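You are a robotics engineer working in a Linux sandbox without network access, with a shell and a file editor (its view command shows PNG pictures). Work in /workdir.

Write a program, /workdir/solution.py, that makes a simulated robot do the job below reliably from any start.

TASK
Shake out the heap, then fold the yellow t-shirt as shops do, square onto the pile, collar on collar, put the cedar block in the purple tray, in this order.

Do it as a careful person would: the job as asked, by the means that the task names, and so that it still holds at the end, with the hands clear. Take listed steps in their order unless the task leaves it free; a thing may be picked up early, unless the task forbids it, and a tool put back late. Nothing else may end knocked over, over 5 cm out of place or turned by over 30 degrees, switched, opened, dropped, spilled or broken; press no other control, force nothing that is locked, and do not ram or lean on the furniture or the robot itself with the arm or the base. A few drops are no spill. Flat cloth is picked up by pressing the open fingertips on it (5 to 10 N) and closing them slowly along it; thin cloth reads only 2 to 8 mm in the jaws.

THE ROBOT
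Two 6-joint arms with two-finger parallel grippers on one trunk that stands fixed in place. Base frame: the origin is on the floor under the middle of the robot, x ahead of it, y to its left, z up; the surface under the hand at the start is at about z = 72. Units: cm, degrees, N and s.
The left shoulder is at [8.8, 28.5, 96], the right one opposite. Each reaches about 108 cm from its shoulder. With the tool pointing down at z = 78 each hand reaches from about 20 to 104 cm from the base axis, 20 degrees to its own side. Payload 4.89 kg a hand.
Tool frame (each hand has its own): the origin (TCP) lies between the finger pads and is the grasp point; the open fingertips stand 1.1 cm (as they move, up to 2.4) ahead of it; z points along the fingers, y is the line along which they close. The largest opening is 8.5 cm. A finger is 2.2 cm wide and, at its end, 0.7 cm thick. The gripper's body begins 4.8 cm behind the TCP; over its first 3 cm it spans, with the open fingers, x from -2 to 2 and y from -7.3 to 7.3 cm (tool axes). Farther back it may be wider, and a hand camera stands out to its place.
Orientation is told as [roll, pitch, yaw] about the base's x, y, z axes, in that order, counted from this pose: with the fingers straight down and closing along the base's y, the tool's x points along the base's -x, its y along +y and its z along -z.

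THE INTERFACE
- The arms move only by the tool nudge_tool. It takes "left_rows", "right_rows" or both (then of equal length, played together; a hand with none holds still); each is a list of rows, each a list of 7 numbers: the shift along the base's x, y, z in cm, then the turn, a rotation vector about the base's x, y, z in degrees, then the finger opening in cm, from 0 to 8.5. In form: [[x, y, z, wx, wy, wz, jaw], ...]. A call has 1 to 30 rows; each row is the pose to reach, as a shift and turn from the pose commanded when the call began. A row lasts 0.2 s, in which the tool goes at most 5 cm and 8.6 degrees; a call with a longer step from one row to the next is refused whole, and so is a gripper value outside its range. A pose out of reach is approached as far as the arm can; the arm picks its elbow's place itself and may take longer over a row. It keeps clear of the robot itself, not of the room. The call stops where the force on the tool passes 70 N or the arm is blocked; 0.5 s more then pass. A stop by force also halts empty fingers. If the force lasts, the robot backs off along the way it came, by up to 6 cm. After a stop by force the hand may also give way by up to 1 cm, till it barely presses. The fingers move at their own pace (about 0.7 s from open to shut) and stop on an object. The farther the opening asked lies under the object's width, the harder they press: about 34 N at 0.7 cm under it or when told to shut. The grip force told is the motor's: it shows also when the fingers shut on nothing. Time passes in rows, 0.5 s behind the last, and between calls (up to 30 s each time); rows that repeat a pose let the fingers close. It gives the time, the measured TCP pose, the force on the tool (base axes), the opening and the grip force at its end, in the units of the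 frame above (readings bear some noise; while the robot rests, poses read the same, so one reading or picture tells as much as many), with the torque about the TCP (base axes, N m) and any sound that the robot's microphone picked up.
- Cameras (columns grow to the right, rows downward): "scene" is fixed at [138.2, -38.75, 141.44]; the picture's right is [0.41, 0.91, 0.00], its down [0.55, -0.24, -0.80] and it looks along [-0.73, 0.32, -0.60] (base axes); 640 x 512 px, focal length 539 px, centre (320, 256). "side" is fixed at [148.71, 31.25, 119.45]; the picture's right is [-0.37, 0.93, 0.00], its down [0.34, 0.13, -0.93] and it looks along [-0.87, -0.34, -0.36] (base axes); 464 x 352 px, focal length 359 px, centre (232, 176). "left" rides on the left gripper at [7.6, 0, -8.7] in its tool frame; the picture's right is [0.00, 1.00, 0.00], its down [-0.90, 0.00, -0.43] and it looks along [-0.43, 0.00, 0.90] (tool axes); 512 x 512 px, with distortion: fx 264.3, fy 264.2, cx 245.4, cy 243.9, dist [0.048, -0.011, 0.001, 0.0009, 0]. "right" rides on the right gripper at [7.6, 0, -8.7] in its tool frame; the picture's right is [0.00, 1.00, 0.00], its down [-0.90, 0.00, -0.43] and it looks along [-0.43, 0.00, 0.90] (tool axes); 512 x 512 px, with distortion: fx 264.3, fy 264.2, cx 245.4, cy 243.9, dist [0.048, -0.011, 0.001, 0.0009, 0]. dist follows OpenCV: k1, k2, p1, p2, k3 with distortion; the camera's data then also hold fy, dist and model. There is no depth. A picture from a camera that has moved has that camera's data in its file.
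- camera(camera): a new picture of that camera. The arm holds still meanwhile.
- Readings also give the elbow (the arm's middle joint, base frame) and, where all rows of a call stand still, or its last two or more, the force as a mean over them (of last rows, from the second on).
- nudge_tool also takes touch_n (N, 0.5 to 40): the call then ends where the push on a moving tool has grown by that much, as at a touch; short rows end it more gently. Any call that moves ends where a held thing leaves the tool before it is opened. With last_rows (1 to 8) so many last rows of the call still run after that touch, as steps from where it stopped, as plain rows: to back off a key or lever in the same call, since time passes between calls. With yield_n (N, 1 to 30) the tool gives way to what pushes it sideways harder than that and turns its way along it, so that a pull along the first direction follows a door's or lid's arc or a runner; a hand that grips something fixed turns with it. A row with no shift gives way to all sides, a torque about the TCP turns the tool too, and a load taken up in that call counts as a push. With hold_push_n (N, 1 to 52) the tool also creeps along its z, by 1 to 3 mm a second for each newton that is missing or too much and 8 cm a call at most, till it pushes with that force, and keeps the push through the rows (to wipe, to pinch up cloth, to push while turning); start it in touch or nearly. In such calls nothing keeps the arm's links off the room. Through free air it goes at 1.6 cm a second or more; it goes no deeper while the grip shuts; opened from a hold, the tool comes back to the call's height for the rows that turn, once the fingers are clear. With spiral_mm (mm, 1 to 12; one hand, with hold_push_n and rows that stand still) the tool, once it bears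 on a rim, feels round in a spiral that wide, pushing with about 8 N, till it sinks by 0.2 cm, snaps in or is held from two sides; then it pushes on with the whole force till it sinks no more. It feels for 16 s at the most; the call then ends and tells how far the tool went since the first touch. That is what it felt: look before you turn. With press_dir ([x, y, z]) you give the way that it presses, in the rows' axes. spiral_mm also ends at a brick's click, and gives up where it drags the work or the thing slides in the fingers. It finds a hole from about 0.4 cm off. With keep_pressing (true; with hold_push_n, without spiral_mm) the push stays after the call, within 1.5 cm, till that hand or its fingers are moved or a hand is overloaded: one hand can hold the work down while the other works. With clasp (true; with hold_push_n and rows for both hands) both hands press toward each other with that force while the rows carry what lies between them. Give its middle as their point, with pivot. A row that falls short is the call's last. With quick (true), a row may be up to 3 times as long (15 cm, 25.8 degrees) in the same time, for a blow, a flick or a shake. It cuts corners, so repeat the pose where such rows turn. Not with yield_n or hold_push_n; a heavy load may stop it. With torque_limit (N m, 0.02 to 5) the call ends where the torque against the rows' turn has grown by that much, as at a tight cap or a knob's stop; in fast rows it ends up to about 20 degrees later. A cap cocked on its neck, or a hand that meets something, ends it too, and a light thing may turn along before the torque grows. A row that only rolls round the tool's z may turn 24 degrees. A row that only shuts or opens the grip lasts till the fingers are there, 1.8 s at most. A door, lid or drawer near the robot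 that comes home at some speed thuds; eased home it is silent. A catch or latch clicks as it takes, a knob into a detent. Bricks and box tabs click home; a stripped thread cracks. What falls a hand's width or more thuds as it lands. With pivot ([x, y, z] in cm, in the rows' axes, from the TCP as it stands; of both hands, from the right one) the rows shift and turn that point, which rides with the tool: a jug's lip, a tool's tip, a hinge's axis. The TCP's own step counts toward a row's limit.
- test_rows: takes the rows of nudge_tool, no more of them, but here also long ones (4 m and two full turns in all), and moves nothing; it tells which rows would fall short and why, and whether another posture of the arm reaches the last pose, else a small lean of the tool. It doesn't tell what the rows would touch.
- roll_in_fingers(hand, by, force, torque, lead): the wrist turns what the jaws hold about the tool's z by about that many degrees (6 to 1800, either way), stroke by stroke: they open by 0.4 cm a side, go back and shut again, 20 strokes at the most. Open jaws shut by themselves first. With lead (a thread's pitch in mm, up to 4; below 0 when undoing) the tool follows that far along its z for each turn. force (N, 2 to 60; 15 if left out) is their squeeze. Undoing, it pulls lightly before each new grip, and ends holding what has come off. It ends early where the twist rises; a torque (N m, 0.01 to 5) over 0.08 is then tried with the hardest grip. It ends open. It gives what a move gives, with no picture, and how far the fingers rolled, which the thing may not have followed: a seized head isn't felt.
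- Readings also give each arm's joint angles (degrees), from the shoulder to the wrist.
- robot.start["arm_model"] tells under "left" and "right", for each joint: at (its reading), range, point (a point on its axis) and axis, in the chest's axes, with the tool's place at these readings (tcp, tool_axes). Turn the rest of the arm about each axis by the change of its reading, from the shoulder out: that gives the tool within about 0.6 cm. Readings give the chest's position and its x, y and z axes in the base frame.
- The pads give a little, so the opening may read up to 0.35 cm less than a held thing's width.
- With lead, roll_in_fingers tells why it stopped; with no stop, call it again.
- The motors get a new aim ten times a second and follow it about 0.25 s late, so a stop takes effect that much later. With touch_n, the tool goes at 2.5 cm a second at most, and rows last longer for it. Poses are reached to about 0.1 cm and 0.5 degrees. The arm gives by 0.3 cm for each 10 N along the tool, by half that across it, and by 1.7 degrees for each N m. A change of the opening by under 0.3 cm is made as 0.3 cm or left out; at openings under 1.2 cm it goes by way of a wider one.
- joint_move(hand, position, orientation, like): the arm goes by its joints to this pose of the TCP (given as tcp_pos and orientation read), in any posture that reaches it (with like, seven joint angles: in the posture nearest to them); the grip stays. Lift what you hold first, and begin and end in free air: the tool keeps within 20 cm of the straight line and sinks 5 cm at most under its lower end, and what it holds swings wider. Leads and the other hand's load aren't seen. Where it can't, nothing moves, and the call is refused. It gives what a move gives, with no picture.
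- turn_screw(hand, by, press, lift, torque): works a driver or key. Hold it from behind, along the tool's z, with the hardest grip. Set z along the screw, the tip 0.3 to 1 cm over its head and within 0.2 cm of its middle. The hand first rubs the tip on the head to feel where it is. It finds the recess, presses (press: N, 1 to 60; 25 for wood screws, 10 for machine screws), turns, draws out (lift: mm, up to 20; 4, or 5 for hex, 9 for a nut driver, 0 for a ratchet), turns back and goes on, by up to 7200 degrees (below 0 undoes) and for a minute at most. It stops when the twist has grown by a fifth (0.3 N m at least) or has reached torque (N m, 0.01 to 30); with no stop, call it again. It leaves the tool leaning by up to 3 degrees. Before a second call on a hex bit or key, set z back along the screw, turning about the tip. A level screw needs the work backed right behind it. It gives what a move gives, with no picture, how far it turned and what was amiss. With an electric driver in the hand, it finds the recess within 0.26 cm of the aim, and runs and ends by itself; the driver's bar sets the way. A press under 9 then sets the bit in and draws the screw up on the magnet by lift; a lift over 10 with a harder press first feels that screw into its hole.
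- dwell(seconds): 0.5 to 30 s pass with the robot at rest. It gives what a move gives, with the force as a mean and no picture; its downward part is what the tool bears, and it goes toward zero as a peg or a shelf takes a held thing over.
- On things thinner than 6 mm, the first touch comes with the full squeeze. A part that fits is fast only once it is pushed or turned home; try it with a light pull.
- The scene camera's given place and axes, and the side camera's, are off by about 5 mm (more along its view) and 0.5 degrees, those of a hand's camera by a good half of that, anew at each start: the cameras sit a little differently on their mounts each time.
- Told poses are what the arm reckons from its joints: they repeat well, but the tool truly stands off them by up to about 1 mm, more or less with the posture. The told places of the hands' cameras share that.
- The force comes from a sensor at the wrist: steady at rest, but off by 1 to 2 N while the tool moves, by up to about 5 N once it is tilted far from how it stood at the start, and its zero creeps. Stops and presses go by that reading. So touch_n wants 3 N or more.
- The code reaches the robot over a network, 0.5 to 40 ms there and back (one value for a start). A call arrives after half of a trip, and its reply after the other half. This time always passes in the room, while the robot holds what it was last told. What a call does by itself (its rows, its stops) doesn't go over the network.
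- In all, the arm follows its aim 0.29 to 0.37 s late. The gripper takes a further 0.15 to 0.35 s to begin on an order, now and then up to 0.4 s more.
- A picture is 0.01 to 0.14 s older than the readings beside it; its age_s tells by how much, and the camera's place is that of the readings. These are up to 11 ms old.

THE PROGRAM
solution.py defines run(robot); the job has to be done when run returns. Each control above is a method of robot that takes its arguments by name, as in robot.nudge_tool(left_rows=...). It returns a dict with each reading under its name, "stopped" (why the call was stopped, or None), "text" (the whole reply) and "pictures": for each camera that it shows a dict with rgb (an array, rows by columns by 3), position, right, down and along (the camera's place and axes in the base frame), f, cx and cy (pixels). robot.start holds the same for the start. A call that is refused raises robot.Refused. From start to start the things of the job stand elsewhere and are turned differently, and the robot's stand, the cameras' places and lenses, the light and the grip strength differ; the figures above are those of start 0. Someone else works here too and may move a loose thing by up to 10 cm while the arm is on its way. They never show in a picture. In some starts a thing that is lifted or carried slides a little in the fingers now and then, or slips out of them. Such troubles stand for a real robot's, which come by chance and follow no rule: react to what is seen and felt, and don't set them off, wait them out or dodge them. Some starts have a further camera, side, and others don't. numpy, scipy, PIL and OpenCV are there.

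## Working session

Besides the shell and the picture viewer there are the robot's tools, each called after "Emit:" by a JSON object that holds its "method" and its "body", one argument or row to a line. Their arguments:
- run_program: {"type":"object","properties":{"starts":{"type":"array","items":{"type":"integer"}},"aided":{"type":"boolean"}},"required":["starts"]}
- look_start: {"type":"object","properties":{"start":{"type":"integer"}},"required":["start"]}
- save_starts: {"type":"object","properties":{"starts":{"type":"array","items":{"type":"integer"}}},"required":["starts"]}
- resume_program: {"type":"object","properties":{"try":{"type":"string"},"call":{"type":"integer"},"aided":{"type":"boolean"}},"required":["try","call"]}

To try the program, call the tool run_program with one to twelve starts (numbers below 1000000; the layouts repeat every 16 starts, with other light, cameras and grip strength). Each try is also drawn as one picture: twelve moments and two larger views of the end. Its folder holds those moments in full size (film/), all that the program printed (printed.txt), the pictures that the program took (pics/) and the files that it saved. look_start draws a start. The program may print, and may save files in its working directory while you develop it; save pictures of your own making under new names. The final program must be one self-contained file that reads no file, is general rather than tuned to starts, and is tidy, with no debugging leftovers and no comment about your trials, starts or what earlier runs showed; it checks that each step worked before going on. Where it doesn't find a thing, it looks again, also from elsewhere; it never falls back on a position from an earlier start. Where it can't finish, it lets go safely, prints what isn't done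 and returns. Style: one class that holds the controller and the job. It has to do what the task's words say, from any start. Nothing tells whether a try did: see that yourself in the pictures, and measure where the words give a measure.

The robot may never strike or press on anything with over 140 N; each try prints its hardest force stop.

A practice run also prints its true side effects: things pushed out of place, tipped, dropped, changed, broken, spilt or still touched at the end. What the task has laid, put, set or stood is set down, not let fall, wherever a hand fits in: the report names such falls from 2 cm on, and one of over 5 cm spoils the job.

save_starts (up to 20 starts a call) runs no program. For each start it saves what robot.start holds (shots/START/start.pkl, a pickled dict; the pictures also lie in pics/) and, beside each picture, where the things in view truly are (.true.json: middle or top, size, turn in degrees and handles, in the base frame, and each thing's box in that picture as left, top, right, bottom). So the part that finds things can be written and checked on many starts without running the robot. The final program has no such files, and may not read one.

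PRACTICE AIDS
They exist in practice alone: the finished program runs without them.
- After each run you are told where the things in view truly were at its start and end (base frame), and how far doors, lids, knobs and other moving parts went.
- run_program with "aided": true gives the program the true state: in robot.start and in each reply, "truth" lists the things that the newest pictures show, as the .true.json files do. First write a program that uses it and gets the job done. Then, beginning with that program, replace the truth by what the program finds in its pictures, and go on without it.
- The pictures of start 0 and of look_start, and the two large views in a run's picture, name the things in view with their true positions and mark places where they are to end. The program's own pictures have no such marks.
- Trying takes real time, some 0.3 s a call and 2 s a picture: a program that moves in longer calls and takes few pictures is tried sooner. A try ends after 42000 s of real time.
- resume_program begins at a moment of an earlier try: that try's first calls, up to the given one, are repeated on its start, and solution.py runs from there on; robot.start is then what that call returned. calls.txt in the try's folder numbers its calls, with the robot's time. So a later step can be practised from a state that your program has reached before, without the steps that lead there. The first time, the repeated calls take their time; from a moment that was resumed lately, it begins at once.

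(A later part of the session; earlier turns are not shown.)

View /workdir/dev/m0.png

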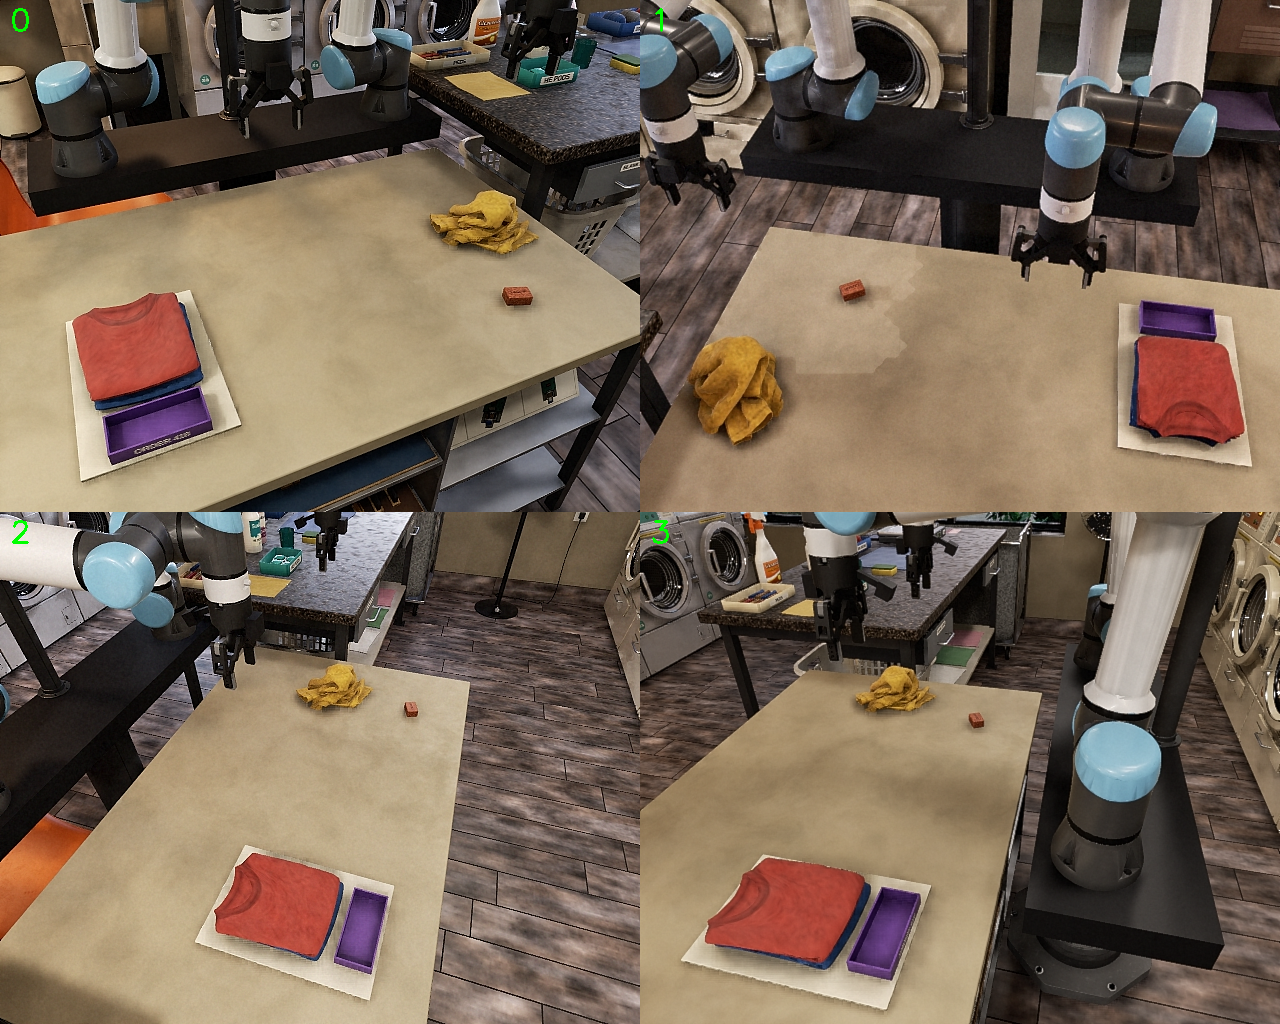

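View /workdir/dev/m1.png

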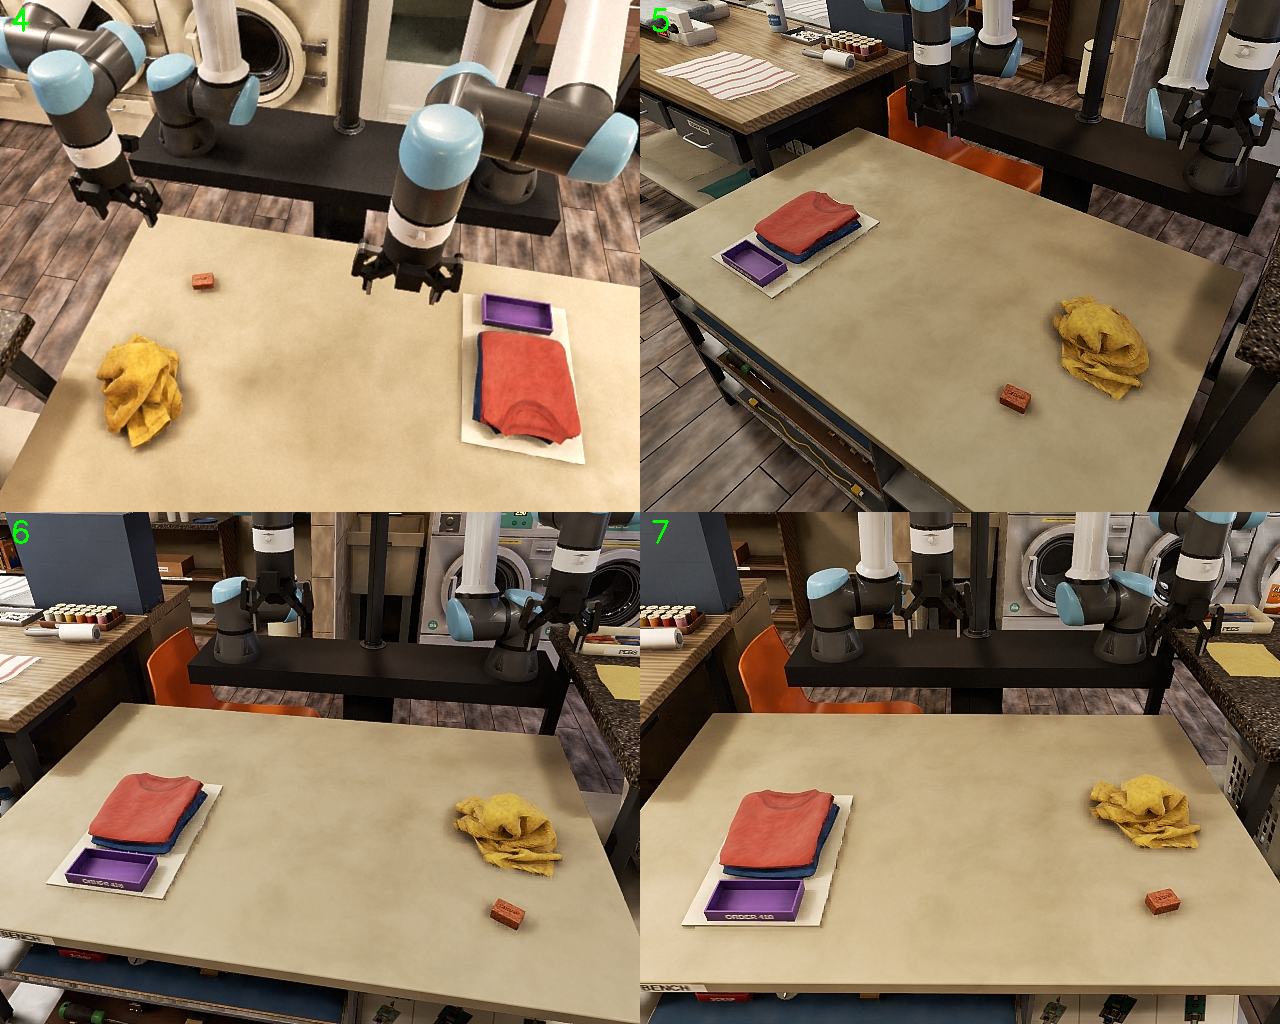

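View /workdir/dev/m2.png

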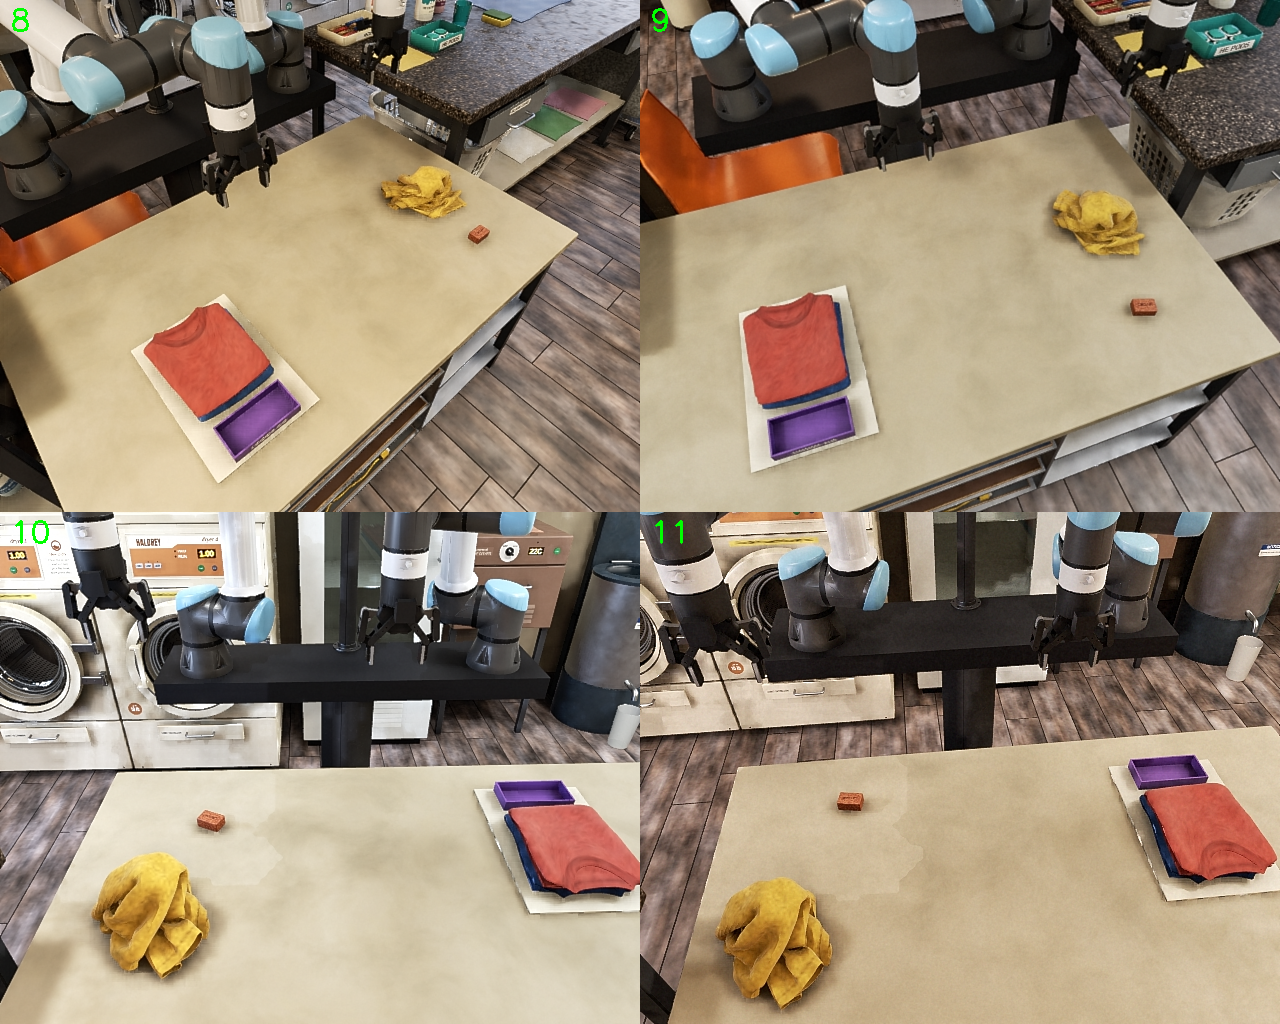

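View /workdir/dev/m3.png

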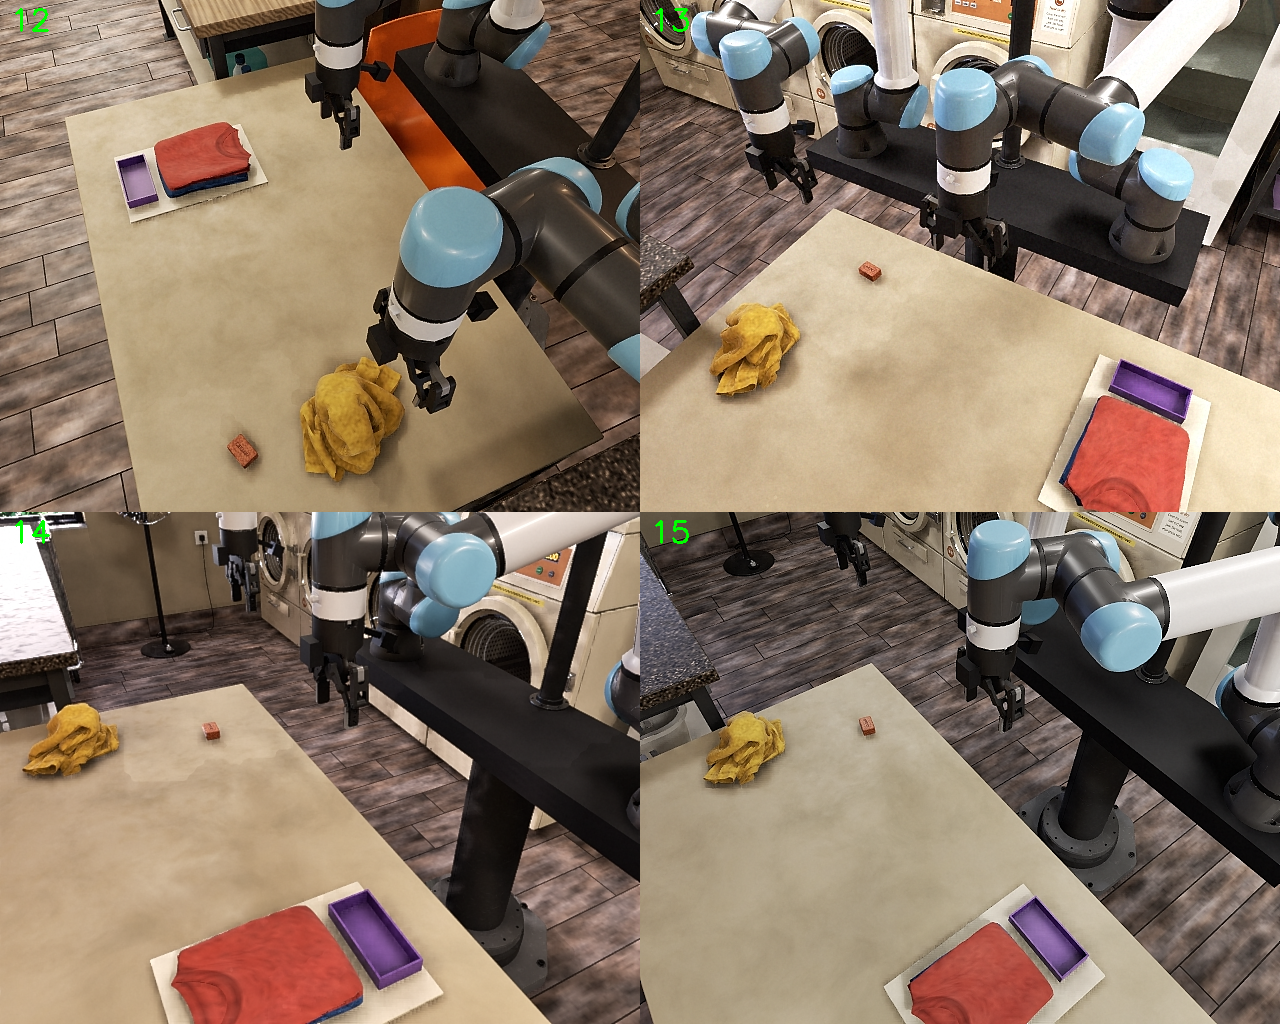

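```bash
cd /workdir; which gcc g++ cc clang tcc rustc go; python3 --version; python3 -c "
import pkgutil
print(sorted(m.name for m in pkgutil.iter_modules() if 'packages' in str(m.module_finder)))"; lscpu | egrep 'Model name|Flags' | cut -c1-900; df -h /workdir | tail -1
cat > dev/util.py <<'E'
import pickle,cv2,numpy as np,json,glob,os
def project(p,P):
    d=np.asarray(P,float)-np.asarray(p['position'])
    z=d@np.asarray(p['along']); x=d@np.asarray(p['right'])/z; y=d@np.asarray(p['down'])/z
    if 'dist' in p:
        k1,k2,p1,p2,k3=p['dist']; r=x*x+y*y; g=1+k1*r+k2*r*r+k3*r**3
        x,y=x*g+2*p1*x*y+p2*(r+2*x*x), y*g+p1*(r+2*y*y)+2*p2*x*y
        z=np.where(r>2.5,-1,z)
    u=x*p['f']+p['cx']; v=y*p.get('fy',p['f'])+p['cy']
    return np.stack([np.where(z>0,u,-1),np.where(z>0,v,-1)],-1)
def ortho(p,z=72,x0=20,x1=135,y0=-80,y1=90,res=0.25):
    xs=np.arange(x1,x0,-res); ys=np.arange(y1,y0,-res)
    X,Y=np.meshgrid(xs,ys,indexing='ij')
    uv=project(p,np.stack([X,Y,np.full_like(X,z)],-1)).astype(np.float32)
    return cv2.remap(p['rgb'],uv[...,0],uv[...,1],cv2.INTER_CUBIC)
def grid(im,x1,y1,res,step=10):
    im=im.copy();H,W=im.shape[:2]
    for x in range(0,200,step):
        r=int((x1-x)/res)
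        if 0<=r<H: cv2.line(im,(0,r),(8,r),(0,255,0),1); cv2.putText(im,str(x),(10,r+4),0,.35,(0,255,0),1)
    for y in range(-200,200,step):
        c=int((y1-y)/res)
        if 0<=c<W: cv2.line(im,(c,0),(c,8),(0,255,0),1); cv2.putText(im,str(y),(c-8,20),0,.35,(0,255,0),1)
    return im
def loadpic(f):
    p=json.load(open(f[:-4]+'.json')); p['rgb']=cv2.imread(f)[:,:,::-1].copy(); return p
def montage(ims,n,size=None):
    if size: ims=[cv2.resize(i,size,interpolation=cv2.INTER_AREA) for i in ims]
    H=max(i.shape[0] for i in ims);W=max(i.shape[1] for i in ims)
    ims=[np.pad(i,((0,H-i.shape[0]),(0,W-i.shape[1]),(0,0))) for i in ims]
    while len(ims)%n: ims.append(np.zeros_like(ims[0]))
    return np.vstack([np.hstack(ims[i:i+n]) for i in range(0,len(ims),n)])
def save(f,im): cv2.imwrite(f,np.ascontiguousarray(im[:,:,::-1]))
E
cd dev; python3 - <<'E'
from util import *
ims=[]
for s in (0,3,9,10):
    d=pickle.load(open(f'/workdir/shots/{s}/start.pkl','rb'))
    ims.append(grid(ortho(d['pictures']['scene']),135,90,.25))
save('o.png',montage(ims,2))
E
```

```text
Python 3.13.15
['OpenGL', 'PIL', 'absl', 'etils', 'fsspec', 'glfw', 'importlib_resources', 'mujoco', 'numpy', 'scipy', 'typing_extensions', 'zipp']
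/dev/vda        252G  1.4G   80G   2% /which: no gcc in (/usr/local/sbin:/usr/local/bin:/usr/sbin:/usr/bin:/sbin:/bin)
which: no g++ in (/usr/local/sbin:/usr/local/bin:/usr/sbin:/usr/bin:/sbin:/bin)
which: no cc in (/usr/local/sbin:/usr/local/bin:/usr/sbin:/usr/bin:/sbin:/bin)
which: no clang in (/usr/local/sbin:/usr/local/bin:/usr/sbin:/usr/bin:/sbin:/bin)
which: no tcc in (/usr/local/sbin:/usr/local/bin:/usr/sbin:/usr/bin:/sbin:/bin)
which: no rustc in (/usr/local/sbin:/usr/local/bin:/usr/sbin:/usr/bin:/sbin:/bin)
which: no go in (/usr/local/sbin:/usr/local/bin:/usr/sbin:/usr/bin:/sbin:/bin)
bash: lscpu: command not found
```

View /workdir/dev/o.png

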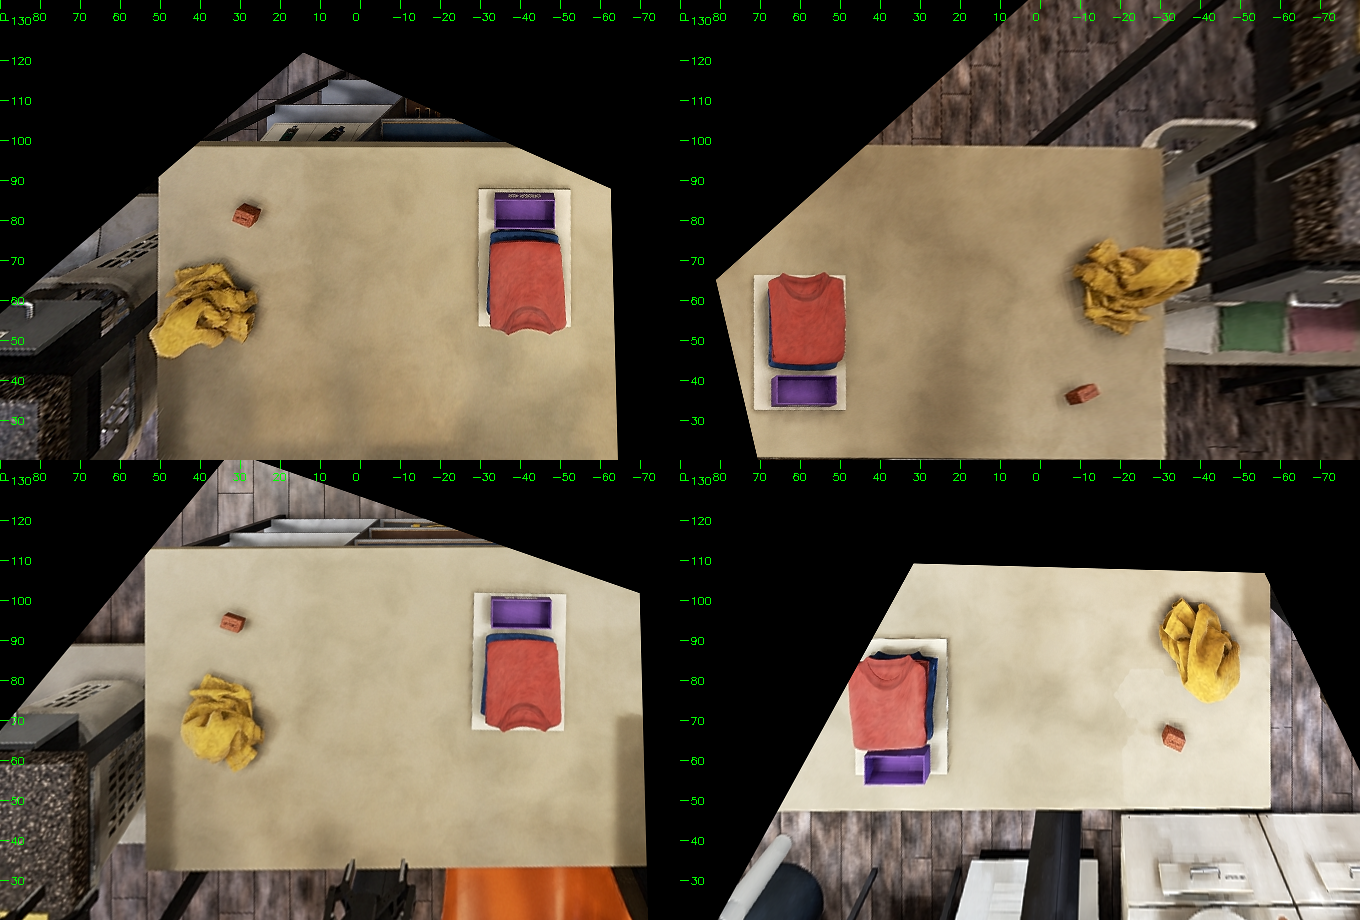

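```bash
cd /workdir; cat > dev/base.py <<'E'
import numpy as np, cv2, time
from scipy.spatial.transform import Rotation as Rot
R0=Rot.from_matrix(np.diag([-1.,1,-1]))
def ori(r,p,y): return Rot.from_euler('xyz',[r,p,y],degrees=True)
class B:
    def __init__(s,robot):
        s.robot=robot; s.r=robot.start; s.truth=robot.start.get('truth')
        s.jaw={h:(8.5 if s.r[h+'_grip_width']>8 else (0 if s.r[h+'_gripper_force']>5 else s.r[h+'_grip_width'])) for h in ('left','right')}
    def pos(s,h): return np.array(s.r[h+'_tcp_pos'],float)
    def rot(s,h): return ori(*s.r[h+'_orientation'])
    def took(s,r):
        if 'left_tcp_pos' in r: s.r=r
        if r.get('truth'): s.truth=r['truth']
        if r.get('stopped'): print('   stopped:',r['stopped'])
        return r
    def show(s,tag=''):
        r=s.r
        print(tag,'t',r['clock'],*[f"\n    {h[0]} {r[h+'_tcp_pos']} {r[h+'_orientation']} F{r[h+'_contact_force']} w{r[h+'_grip_width']} g{r[h+'_gripper_force']}" for h in ('left','right')])
    def rows(s,paths,**kw):
        """paths: hand -> list of (pos, rot, jaw), absolute"""
        n=max(len(p) for p in paths.values())
        for i in range(0,n,30):
            a={}
            for h,p in paths.items():
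                p=(list(p)+[p[-1]]*(n-len(p)))[i:i+30]
                P,R=s.pos(h),s.rot(h)
                a[h+'_rows']=[[*map(float,np.asarray(q)-P),*map(float,(o*R.inv()).as_rotvec(degrees=True)),float(j)] for q,o,j in p]
                s.jaw[h]=p[-1][2]
            r=s.took(s.robot.nudge_tool(**a,**kw))
            if r.get('stopped'): break
        return r
    def go(s,step=4.0,turn=7.5,hold=0,n=1,**kw):
        """left=[(pos,rot,jaw),...] way points; None keeps"""
        ways={h:kw.pop(h) for h in ('left','right') if h in kw}
        ways={h:(w if isinstance(w,list) else [w]) for h,w in ways.items()}
        cur={h:(s.pos(h),s.rot(h),s.jaw[h]) for h in ways}
        paths={h:[] for h in ways}
        for k in range(max(len(w) for w in ways.values())):
            to={}
            for h,w in ways.items():
                t=tuple(w[min(k,len(w)-1)])+(None,None)
                to[h]=tuple(c if v is None else v for v,c in zip(t,cur[h]))
            m=max([n]+[int(np.ceil(max(np.linalg.norm(np.asarray(to[h][0])-cur[h][0])/step,np.degrees((to[h][1]*cur[h][1].inv()).magnitude())/turn))) for h in ways])
            for h in ways:
                (p0,r0,j0),(p1,r1,j1)=cur[h],to[h]; rv=(r1*r0.inv()).as_rotvec()
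                for i in range(1,m+1):
                    f=i/m; paths[h].append((p0+f*(np.asarray(p1,float)-p0),Rot.from_rotvec(f*rv)*r0,j0+f*(j1-j0)))
                cur[h]=(np.asarray(p1,float),r1,j1)
        for h in ways: paths[h]+=[paths[h][-1]]*hold
        return s.rows(paths,**kw)
    def pic(s,c):
        r=s.took(s.robot.camera(camera=c)); return r['pictures'][c]
    def shirt(s):
        t=s.truth; t=t['things'] if isinstance(t,dict) else t
        for o in t:
            if o['name']=='yellow t-shirt': return o
E
cat > dev/e1.py <<'E'
def run(robot):
    b=B(robot); t0=time.time()
    import os; print(os.getcwd(),os.listdir('.'),os.path.exists('/workdir/dev/base.py'))
    print(type(b.truth),b.shirt())
    c=np.array(b.shirt()['centre'])
    b.go(left=((c[0]+1,c[1],90),ori(0,0,0),8.5),right=((45,-35,115),ori(0,0,0),8.5)); b.show(); print(time.time()-t0); print(b.r['text']); print(list(b.r.get('pictures',{})))
    b.go(left=((c[0]+1,c[1],77),),step=2,touch_n=6); b.show(); print(time.time()-t0)
    b.go(left=(None,None,0),n=8,hold=2); b.show(); print(time.time()-t0)
    b.go(left=[((c[0]+1,c[1],110),),((62,5,135),)]); b.show(); print(time.time()-t0)
    b.pic('scene'); b.pic('side'); print(b.shirt(),time.time()-t0)
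    b.go(right=((45,-35,105),ori(0,0,0),8.5))
    b.go(left=[((62,5,140),),((62,5,128),),((62,5,140),),((62,5,128),),((62,5,140),),((62,5,135),)],step=12,quick=True,hold=3); b.show(); print(time.time()-t0)
    b.pic('scene'); b.pic('side'); print(b.shirt(),time.time()-t0)
E
cat dev/base.py dev/e1.py > solution.py
```

```text
(no output)
```

Emit:
{"method": "run_program", "body": {
  "starts": [0],
  "aided": true
}}

```text
start 0: the program ran to its end; ended at 22 s after 10 calls; force stops 0; side effects: order tee is still touched; picture: runs/002_start0/film.png
truly, at the start (base frame, cm): yellow t-shirt middle [60.6, 37.8, 75.2], its own corners (two of the hem, then the upper outer ends) [[57.6, 45.2, 72.1], [60.7, 38.6, 72.1], [52.8, 30.0, 72.1], [66.1, 45.5, 72.1]], the middle of its top edge [61.1, 29.1, 72.5], 20% lying open; cedar block middle [82.2, 29.1, 73.1], turned 70.0 degrees; purple tray top [84.3, -40.0, 72.6], turned 90.0 degrees; folded red t-shirt middle [67.2, -40.5, 75.7], turned 91.0 degrees; folded blue t-shirt middle [67.7, -39.9, 73.6], turned 89.0 degrees
truly, at the end (base frame, cm): yellow t-shirt middle [60.8, 8.3, 126.2], its own corners (two of the hem, then the upper outer ends) [[59.3, 13.8, 120.1], [60.6, 9.1, 125.5], [54.9, 5.0, 117.6], [64.7, 11.1, 112.4]], the middle of its top edge [61.7, 5.2, 119.2], 12% lying open; cedar block middle [82.2, 29.1, 73.1], turned 70.0 degrees; purple tray top [84.3, -40.0, 72.6], turned 90.0 degrees; folded red t-shirt middle [67.2, -40.5, 75.7], turned 91.0 degrees; folded blue t-shirt middle [67.7, -39.9, 73.6], turned 89.0 degrees; order board middle [71.5, -40.0, 73.5], turned 90.0 degrees
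60.7, 38.6, 72.1], [52.8, 30.0, 72.1], [66.1, 45.5, 72.1]], 'lies_open': 0.2, 'neck': [61.1, 29.1, 72.5]}
 t 2.2 
    l [61.57, 37.79, 89.99] [0.0, 0.0, 0.0] F[0.0, 1.1, 0.2] w8.52 g0.0 
    r [44.94, -34.95, 114.99] [0.3, -0.1, -0.1] F[0.6, -0.2, 0.4] w8.52 g0.0
2.0240795612335205
clock: 2.2
left_tcp_pos: [61.57, 37.79, 89.99]
left_orientation: [0.0, 0.0, 0.0]
left_contact_force: [0.0, 1.1, 0.2]
left_wrist_torque: [-0.17, 0.0, 0.01]
left_grip_width: 8.52
left_gripper_force: 0.0
left_joint angles: [-9.6, 16.5, 0.0, 108.7, 125.1, 90.0, -9.6]
left_elbow: [17.99, 43.31, 136.8]
right_tcp_pos: [44.94, -34.95, 114.99]
right_orientation: [0.3, -0.1, -0.1]
right_contact_force: [0.6, -0.2, 0.4]
right_wrist_torque: [0.03, 0.09, 0.01]
right_grip_width: 8.52
right_gripper_force: 0.0
right_joint angles: [-9.7, -16.3, 0.0, 102.8, 86.5, 89.7, -9.7]
right_elbow: [-5.69, -39.3, 136.79]
left joints allow a turn about the tool's z of: [160.0, -180.0]
right joints allow a turn about the tool's z of: [180.0, -160.0]
chest position: [-0.0, -0.0, 96.0]
chest axes: [[1.0, -0.0001, 0.0001], [0.0001, 1.0, 0.0], [-0.0001, 0.0, 1.0]]
[]
 t 8.0 
    l [61.67, 37.79, 77.06] [0.0, 0.0, 0.0] F[0.4, 0.2, 1.8] w8.52 g0.4 
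    r [44.97, -34.95, 114.99] [0.1, 0.0, -0.1] F[0.3, 0.1, 0.3] w8.52 g0.0
24.88191556930542
 t 14.1 
    l [61.62, 37.78, 77.1] [-0.1, 0.0, 0.3] F[-0.3, -0.8, 3.0] w1.15 g34.0 
    r [44.95, -34.98, 114.99] [0.1, 0.0, -0.1] F[0.2, 0.2, 0.1] w8.52 g0.1
105.6682939529419
 t 19.6 
    l [62.0, 7.51, 132.85] [-0.1, -0.1, -0.2] F[0.5, 0.4, 0.1] w1.15 g33.1 
    r [44.97, -34.97, 114.98] [0.1, 0.1, -0.1] F[0.2, 0.0, 0.3] w8.52 g0.0
190.35103821754456
{'name': 'yellow t-shirt', 'centre': [60.8, 8.2, 126.1], 'corners': [[52.3, 8.3, 123.2], [55.7, 2.2, 119.9], [69.0, 5.2, 118.1], [59.7, 16.4, 118.2]], 'top_z': 135.0, 'own_corners': [[59.4, 13.8, 119.9], [60.7, 9.1, 125.4], [55.3, 4.9, 117.3], [64.6, 10.8, 112.2]], 'lies_open': 0.12, 'neck': [61.7, 5.2, 119.0]} 193.18568229675293
 t 21.7 
    l [61.91, 7.55, 133.05] [-0.2, -0.3, 0.0] F[0.7, 0.5, 0.2] w1.15 g33.3 
    r [45.0, -34.99, 105.05] [0.1, 0.0, -0.1] F[0.0, 0.0, 0.1] w8.52 g0.0
223.99993062019348
{'name': 'yellow t-shirt', 'centre': [60.8, 8.3, 126.2], 'corners': [[52.2, 8.3, 123.4], [55.6, 2.3, 120.0], [69.0, 5.3, 118.3], [59.6, 16.5, 118.4]], 'top_z': 135.2, 'own_corners': [[59.3, 13.8, 120.1], [60.6, 9.1, 125.5], [55.0, 5.0, 117.5], [64.7, 11.1, 112.4]], 'lies_open': 0.12, 'neck': [61.7, 5.3, 119.1]} 226.52225637435913
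```

View /workdir/runs/002_start0/film.png

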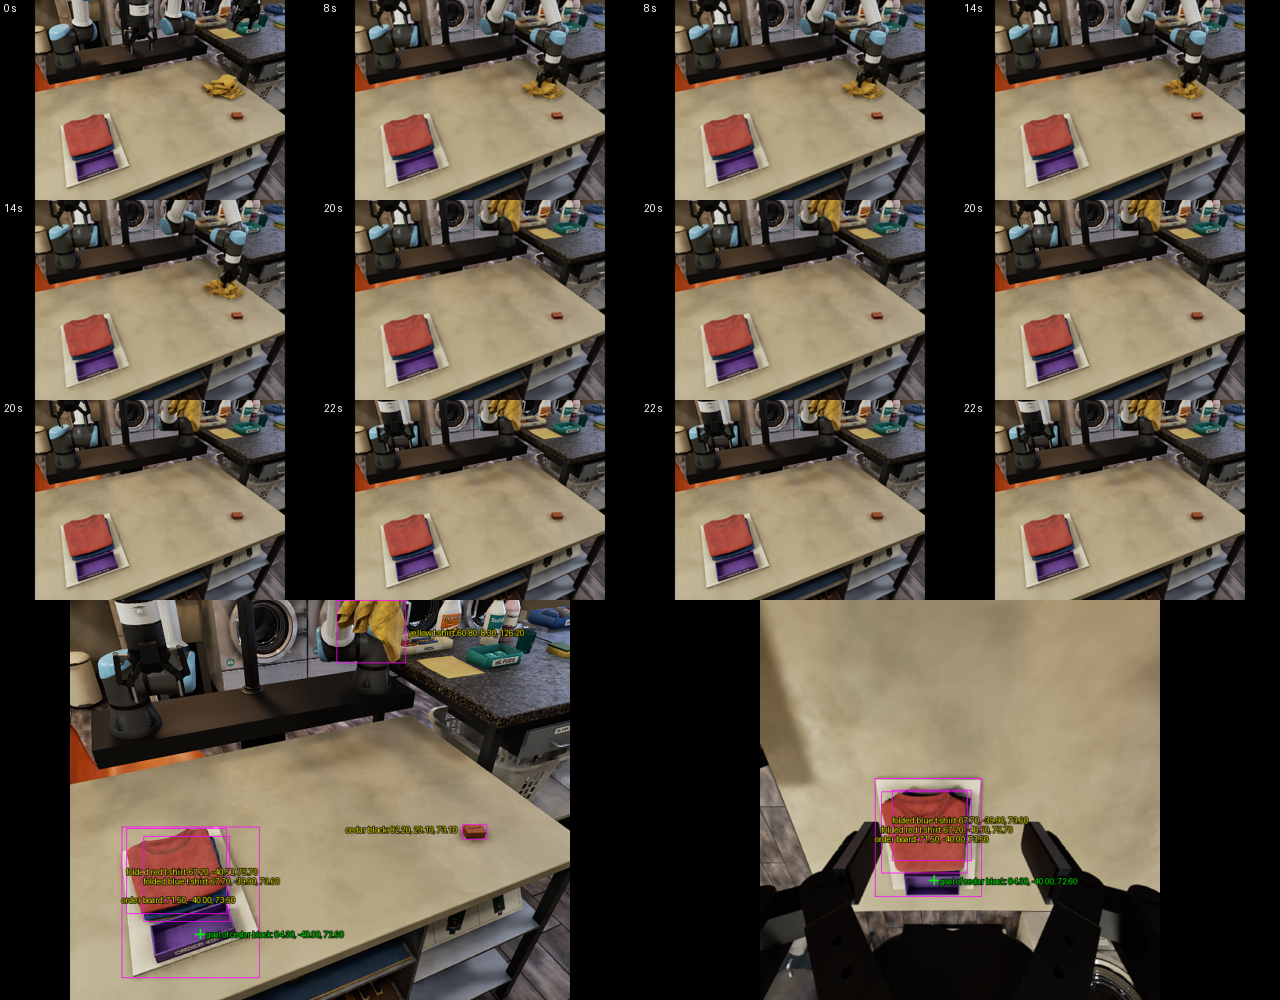

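```bash
cd /workdir/dev; python3 - <<'E'
from util import *
a=loadpic('../runs/002_start0/pics/013_side.png')['rgb']
d=pickle.load(open('../shots/4/start.pkl','rb'))['pictures']
b=d['left']['rgb']; c=pickle.load(open('../shots/12/start.pkl','rb'))['pictures']['left']['rgb']
e=cv2.imread('../runs/002_start0/film/04_14s.png')[:,:,::-1]
print(e.shape)
save('o.png',montage([cv2.resize(a,None,fx=1.4,fy=1.4),b,c,e],2))
E
```

```text
(400, 640, 3)
```

View /workdir/dev/o.png

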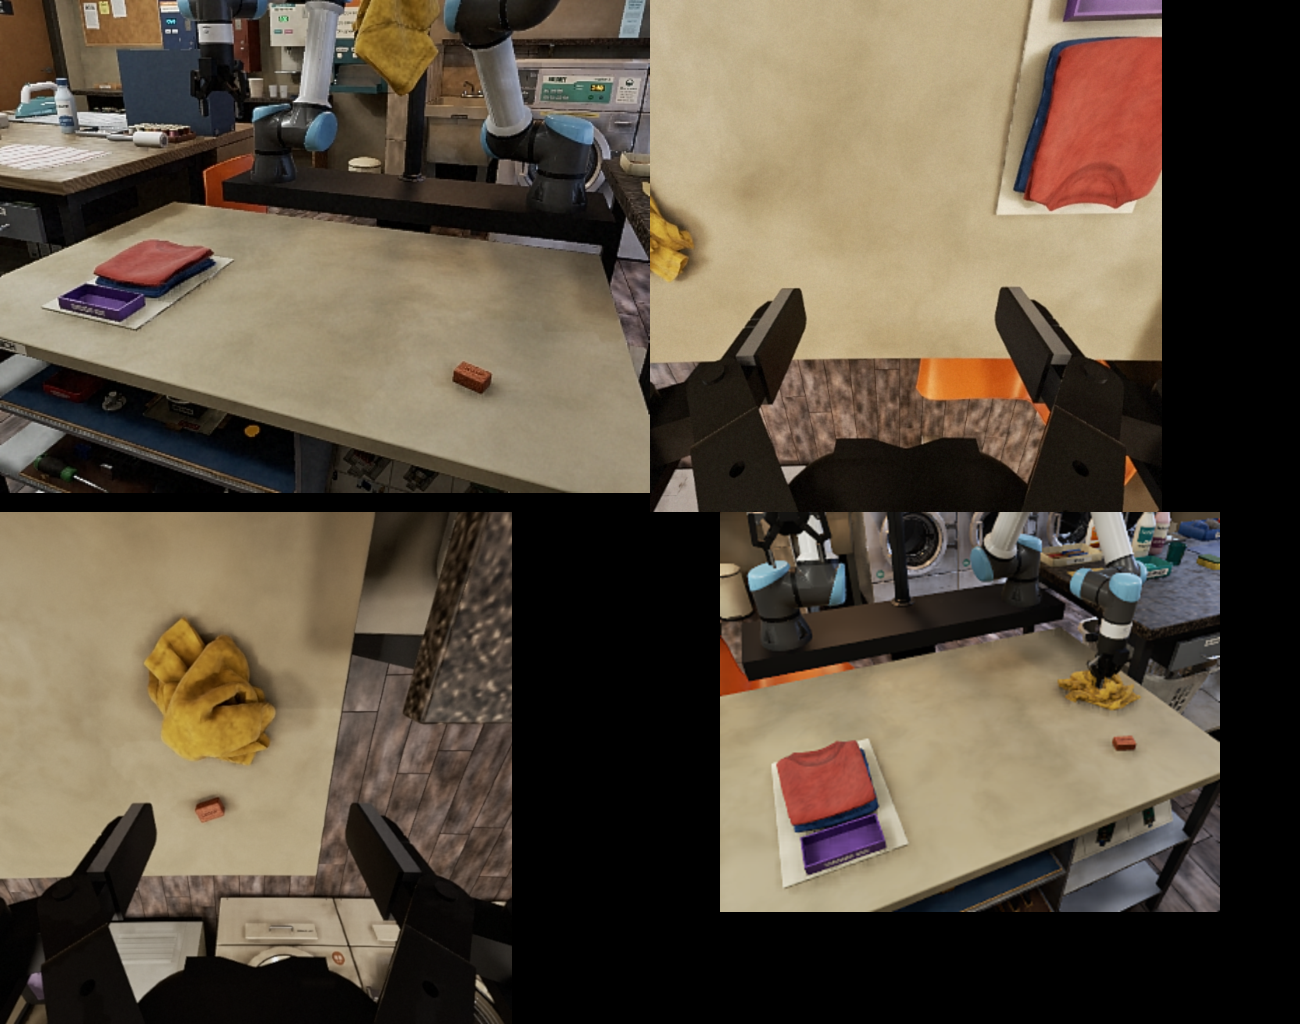

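```bash
cd /workdir; cat >> dev/base.py <<'E'
    def tip(s,w): return 1.1+np.sqrt(5.7**2-(w/2-.5)**2)-4.29
    def pinch(s,w=4.0,z=72,mode=0,**at):
        """hand=(xy,yaw)"""
        s.go(**{h:[((*p,z+9),ori(0,0,y),w),((*p,z+s.tip(w)+1.0),)] for h,(p,y) in at.items()},step=4.9,turn=8.4); s.show('above')
        if mode==0:
            for h,(p,y) in at.items():
                s.go(**{h:((*p,z+s.tip(w)-.6),)},step=.5,touch_n=5); s.show('touch')
            s.go(**{h:(None,None,0) for h in at},n=2,hold_push_n=7); s.show('shut')
        else:
            s.go(**{h:((*p,z+s.tip(w)-.1),) for h,(p,y) in at.items()},step=.6); s.show('down')
            s.go(**{h:((*p,z+2.45),None,0) for h,(p,y) in at.items()},n=mode,hold=2); s.show('shut')
E
cat > dev/e2.py <<'E'
def run(robot):
    b=B(robot); t0=time.time()
    mode={62:0,60:1,47:4,53:0}[int(round(b.pos('left')[0]))]
    w=6 if int(round(b.pos('left')[0]))==53 else 4
    o=b.shirt(); c=np.array(o['centre'][:2]); p=np.array(o['own_corners'][2][:2])
    d=(c-p)/np.linalg.norm(c-p); yaw=(np.degrees(np.arctan2(d[1],d[0]))+90)%180-90
    b.pinch(left=(p+2*d,yaw),mode=mode,w=w); print('T',time.time()-t0)
    P=b.pos('left')
    b.go(left=[((P[0],P[1],95),),((60,15,130),ori(0,0,0))],right=((50,-40,110),ori(0,0,0)),step=4.9,hold=2); b.show('lifted'); print('T',time.time()-t0)
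    b.pic('scene'); b.pic('side'); print(b.shirt())
    b.go(left=[((60,-5,130),),((60,-5,120),),((60,10,95),),((60,30,80),),((60,40,80),)],step=4.9); b.show('laid'); print('T',time.time()-t0)
    b.go(right=((58,0,120),ori(0,15,0)),step=4.9)
    b.pic('scene'); b.pic('right'); print(b.shirt()); print('T',time.time()-t0)
E
cat dev/base.py dev/e2.py > solution.py
```

```text
(no output)
```

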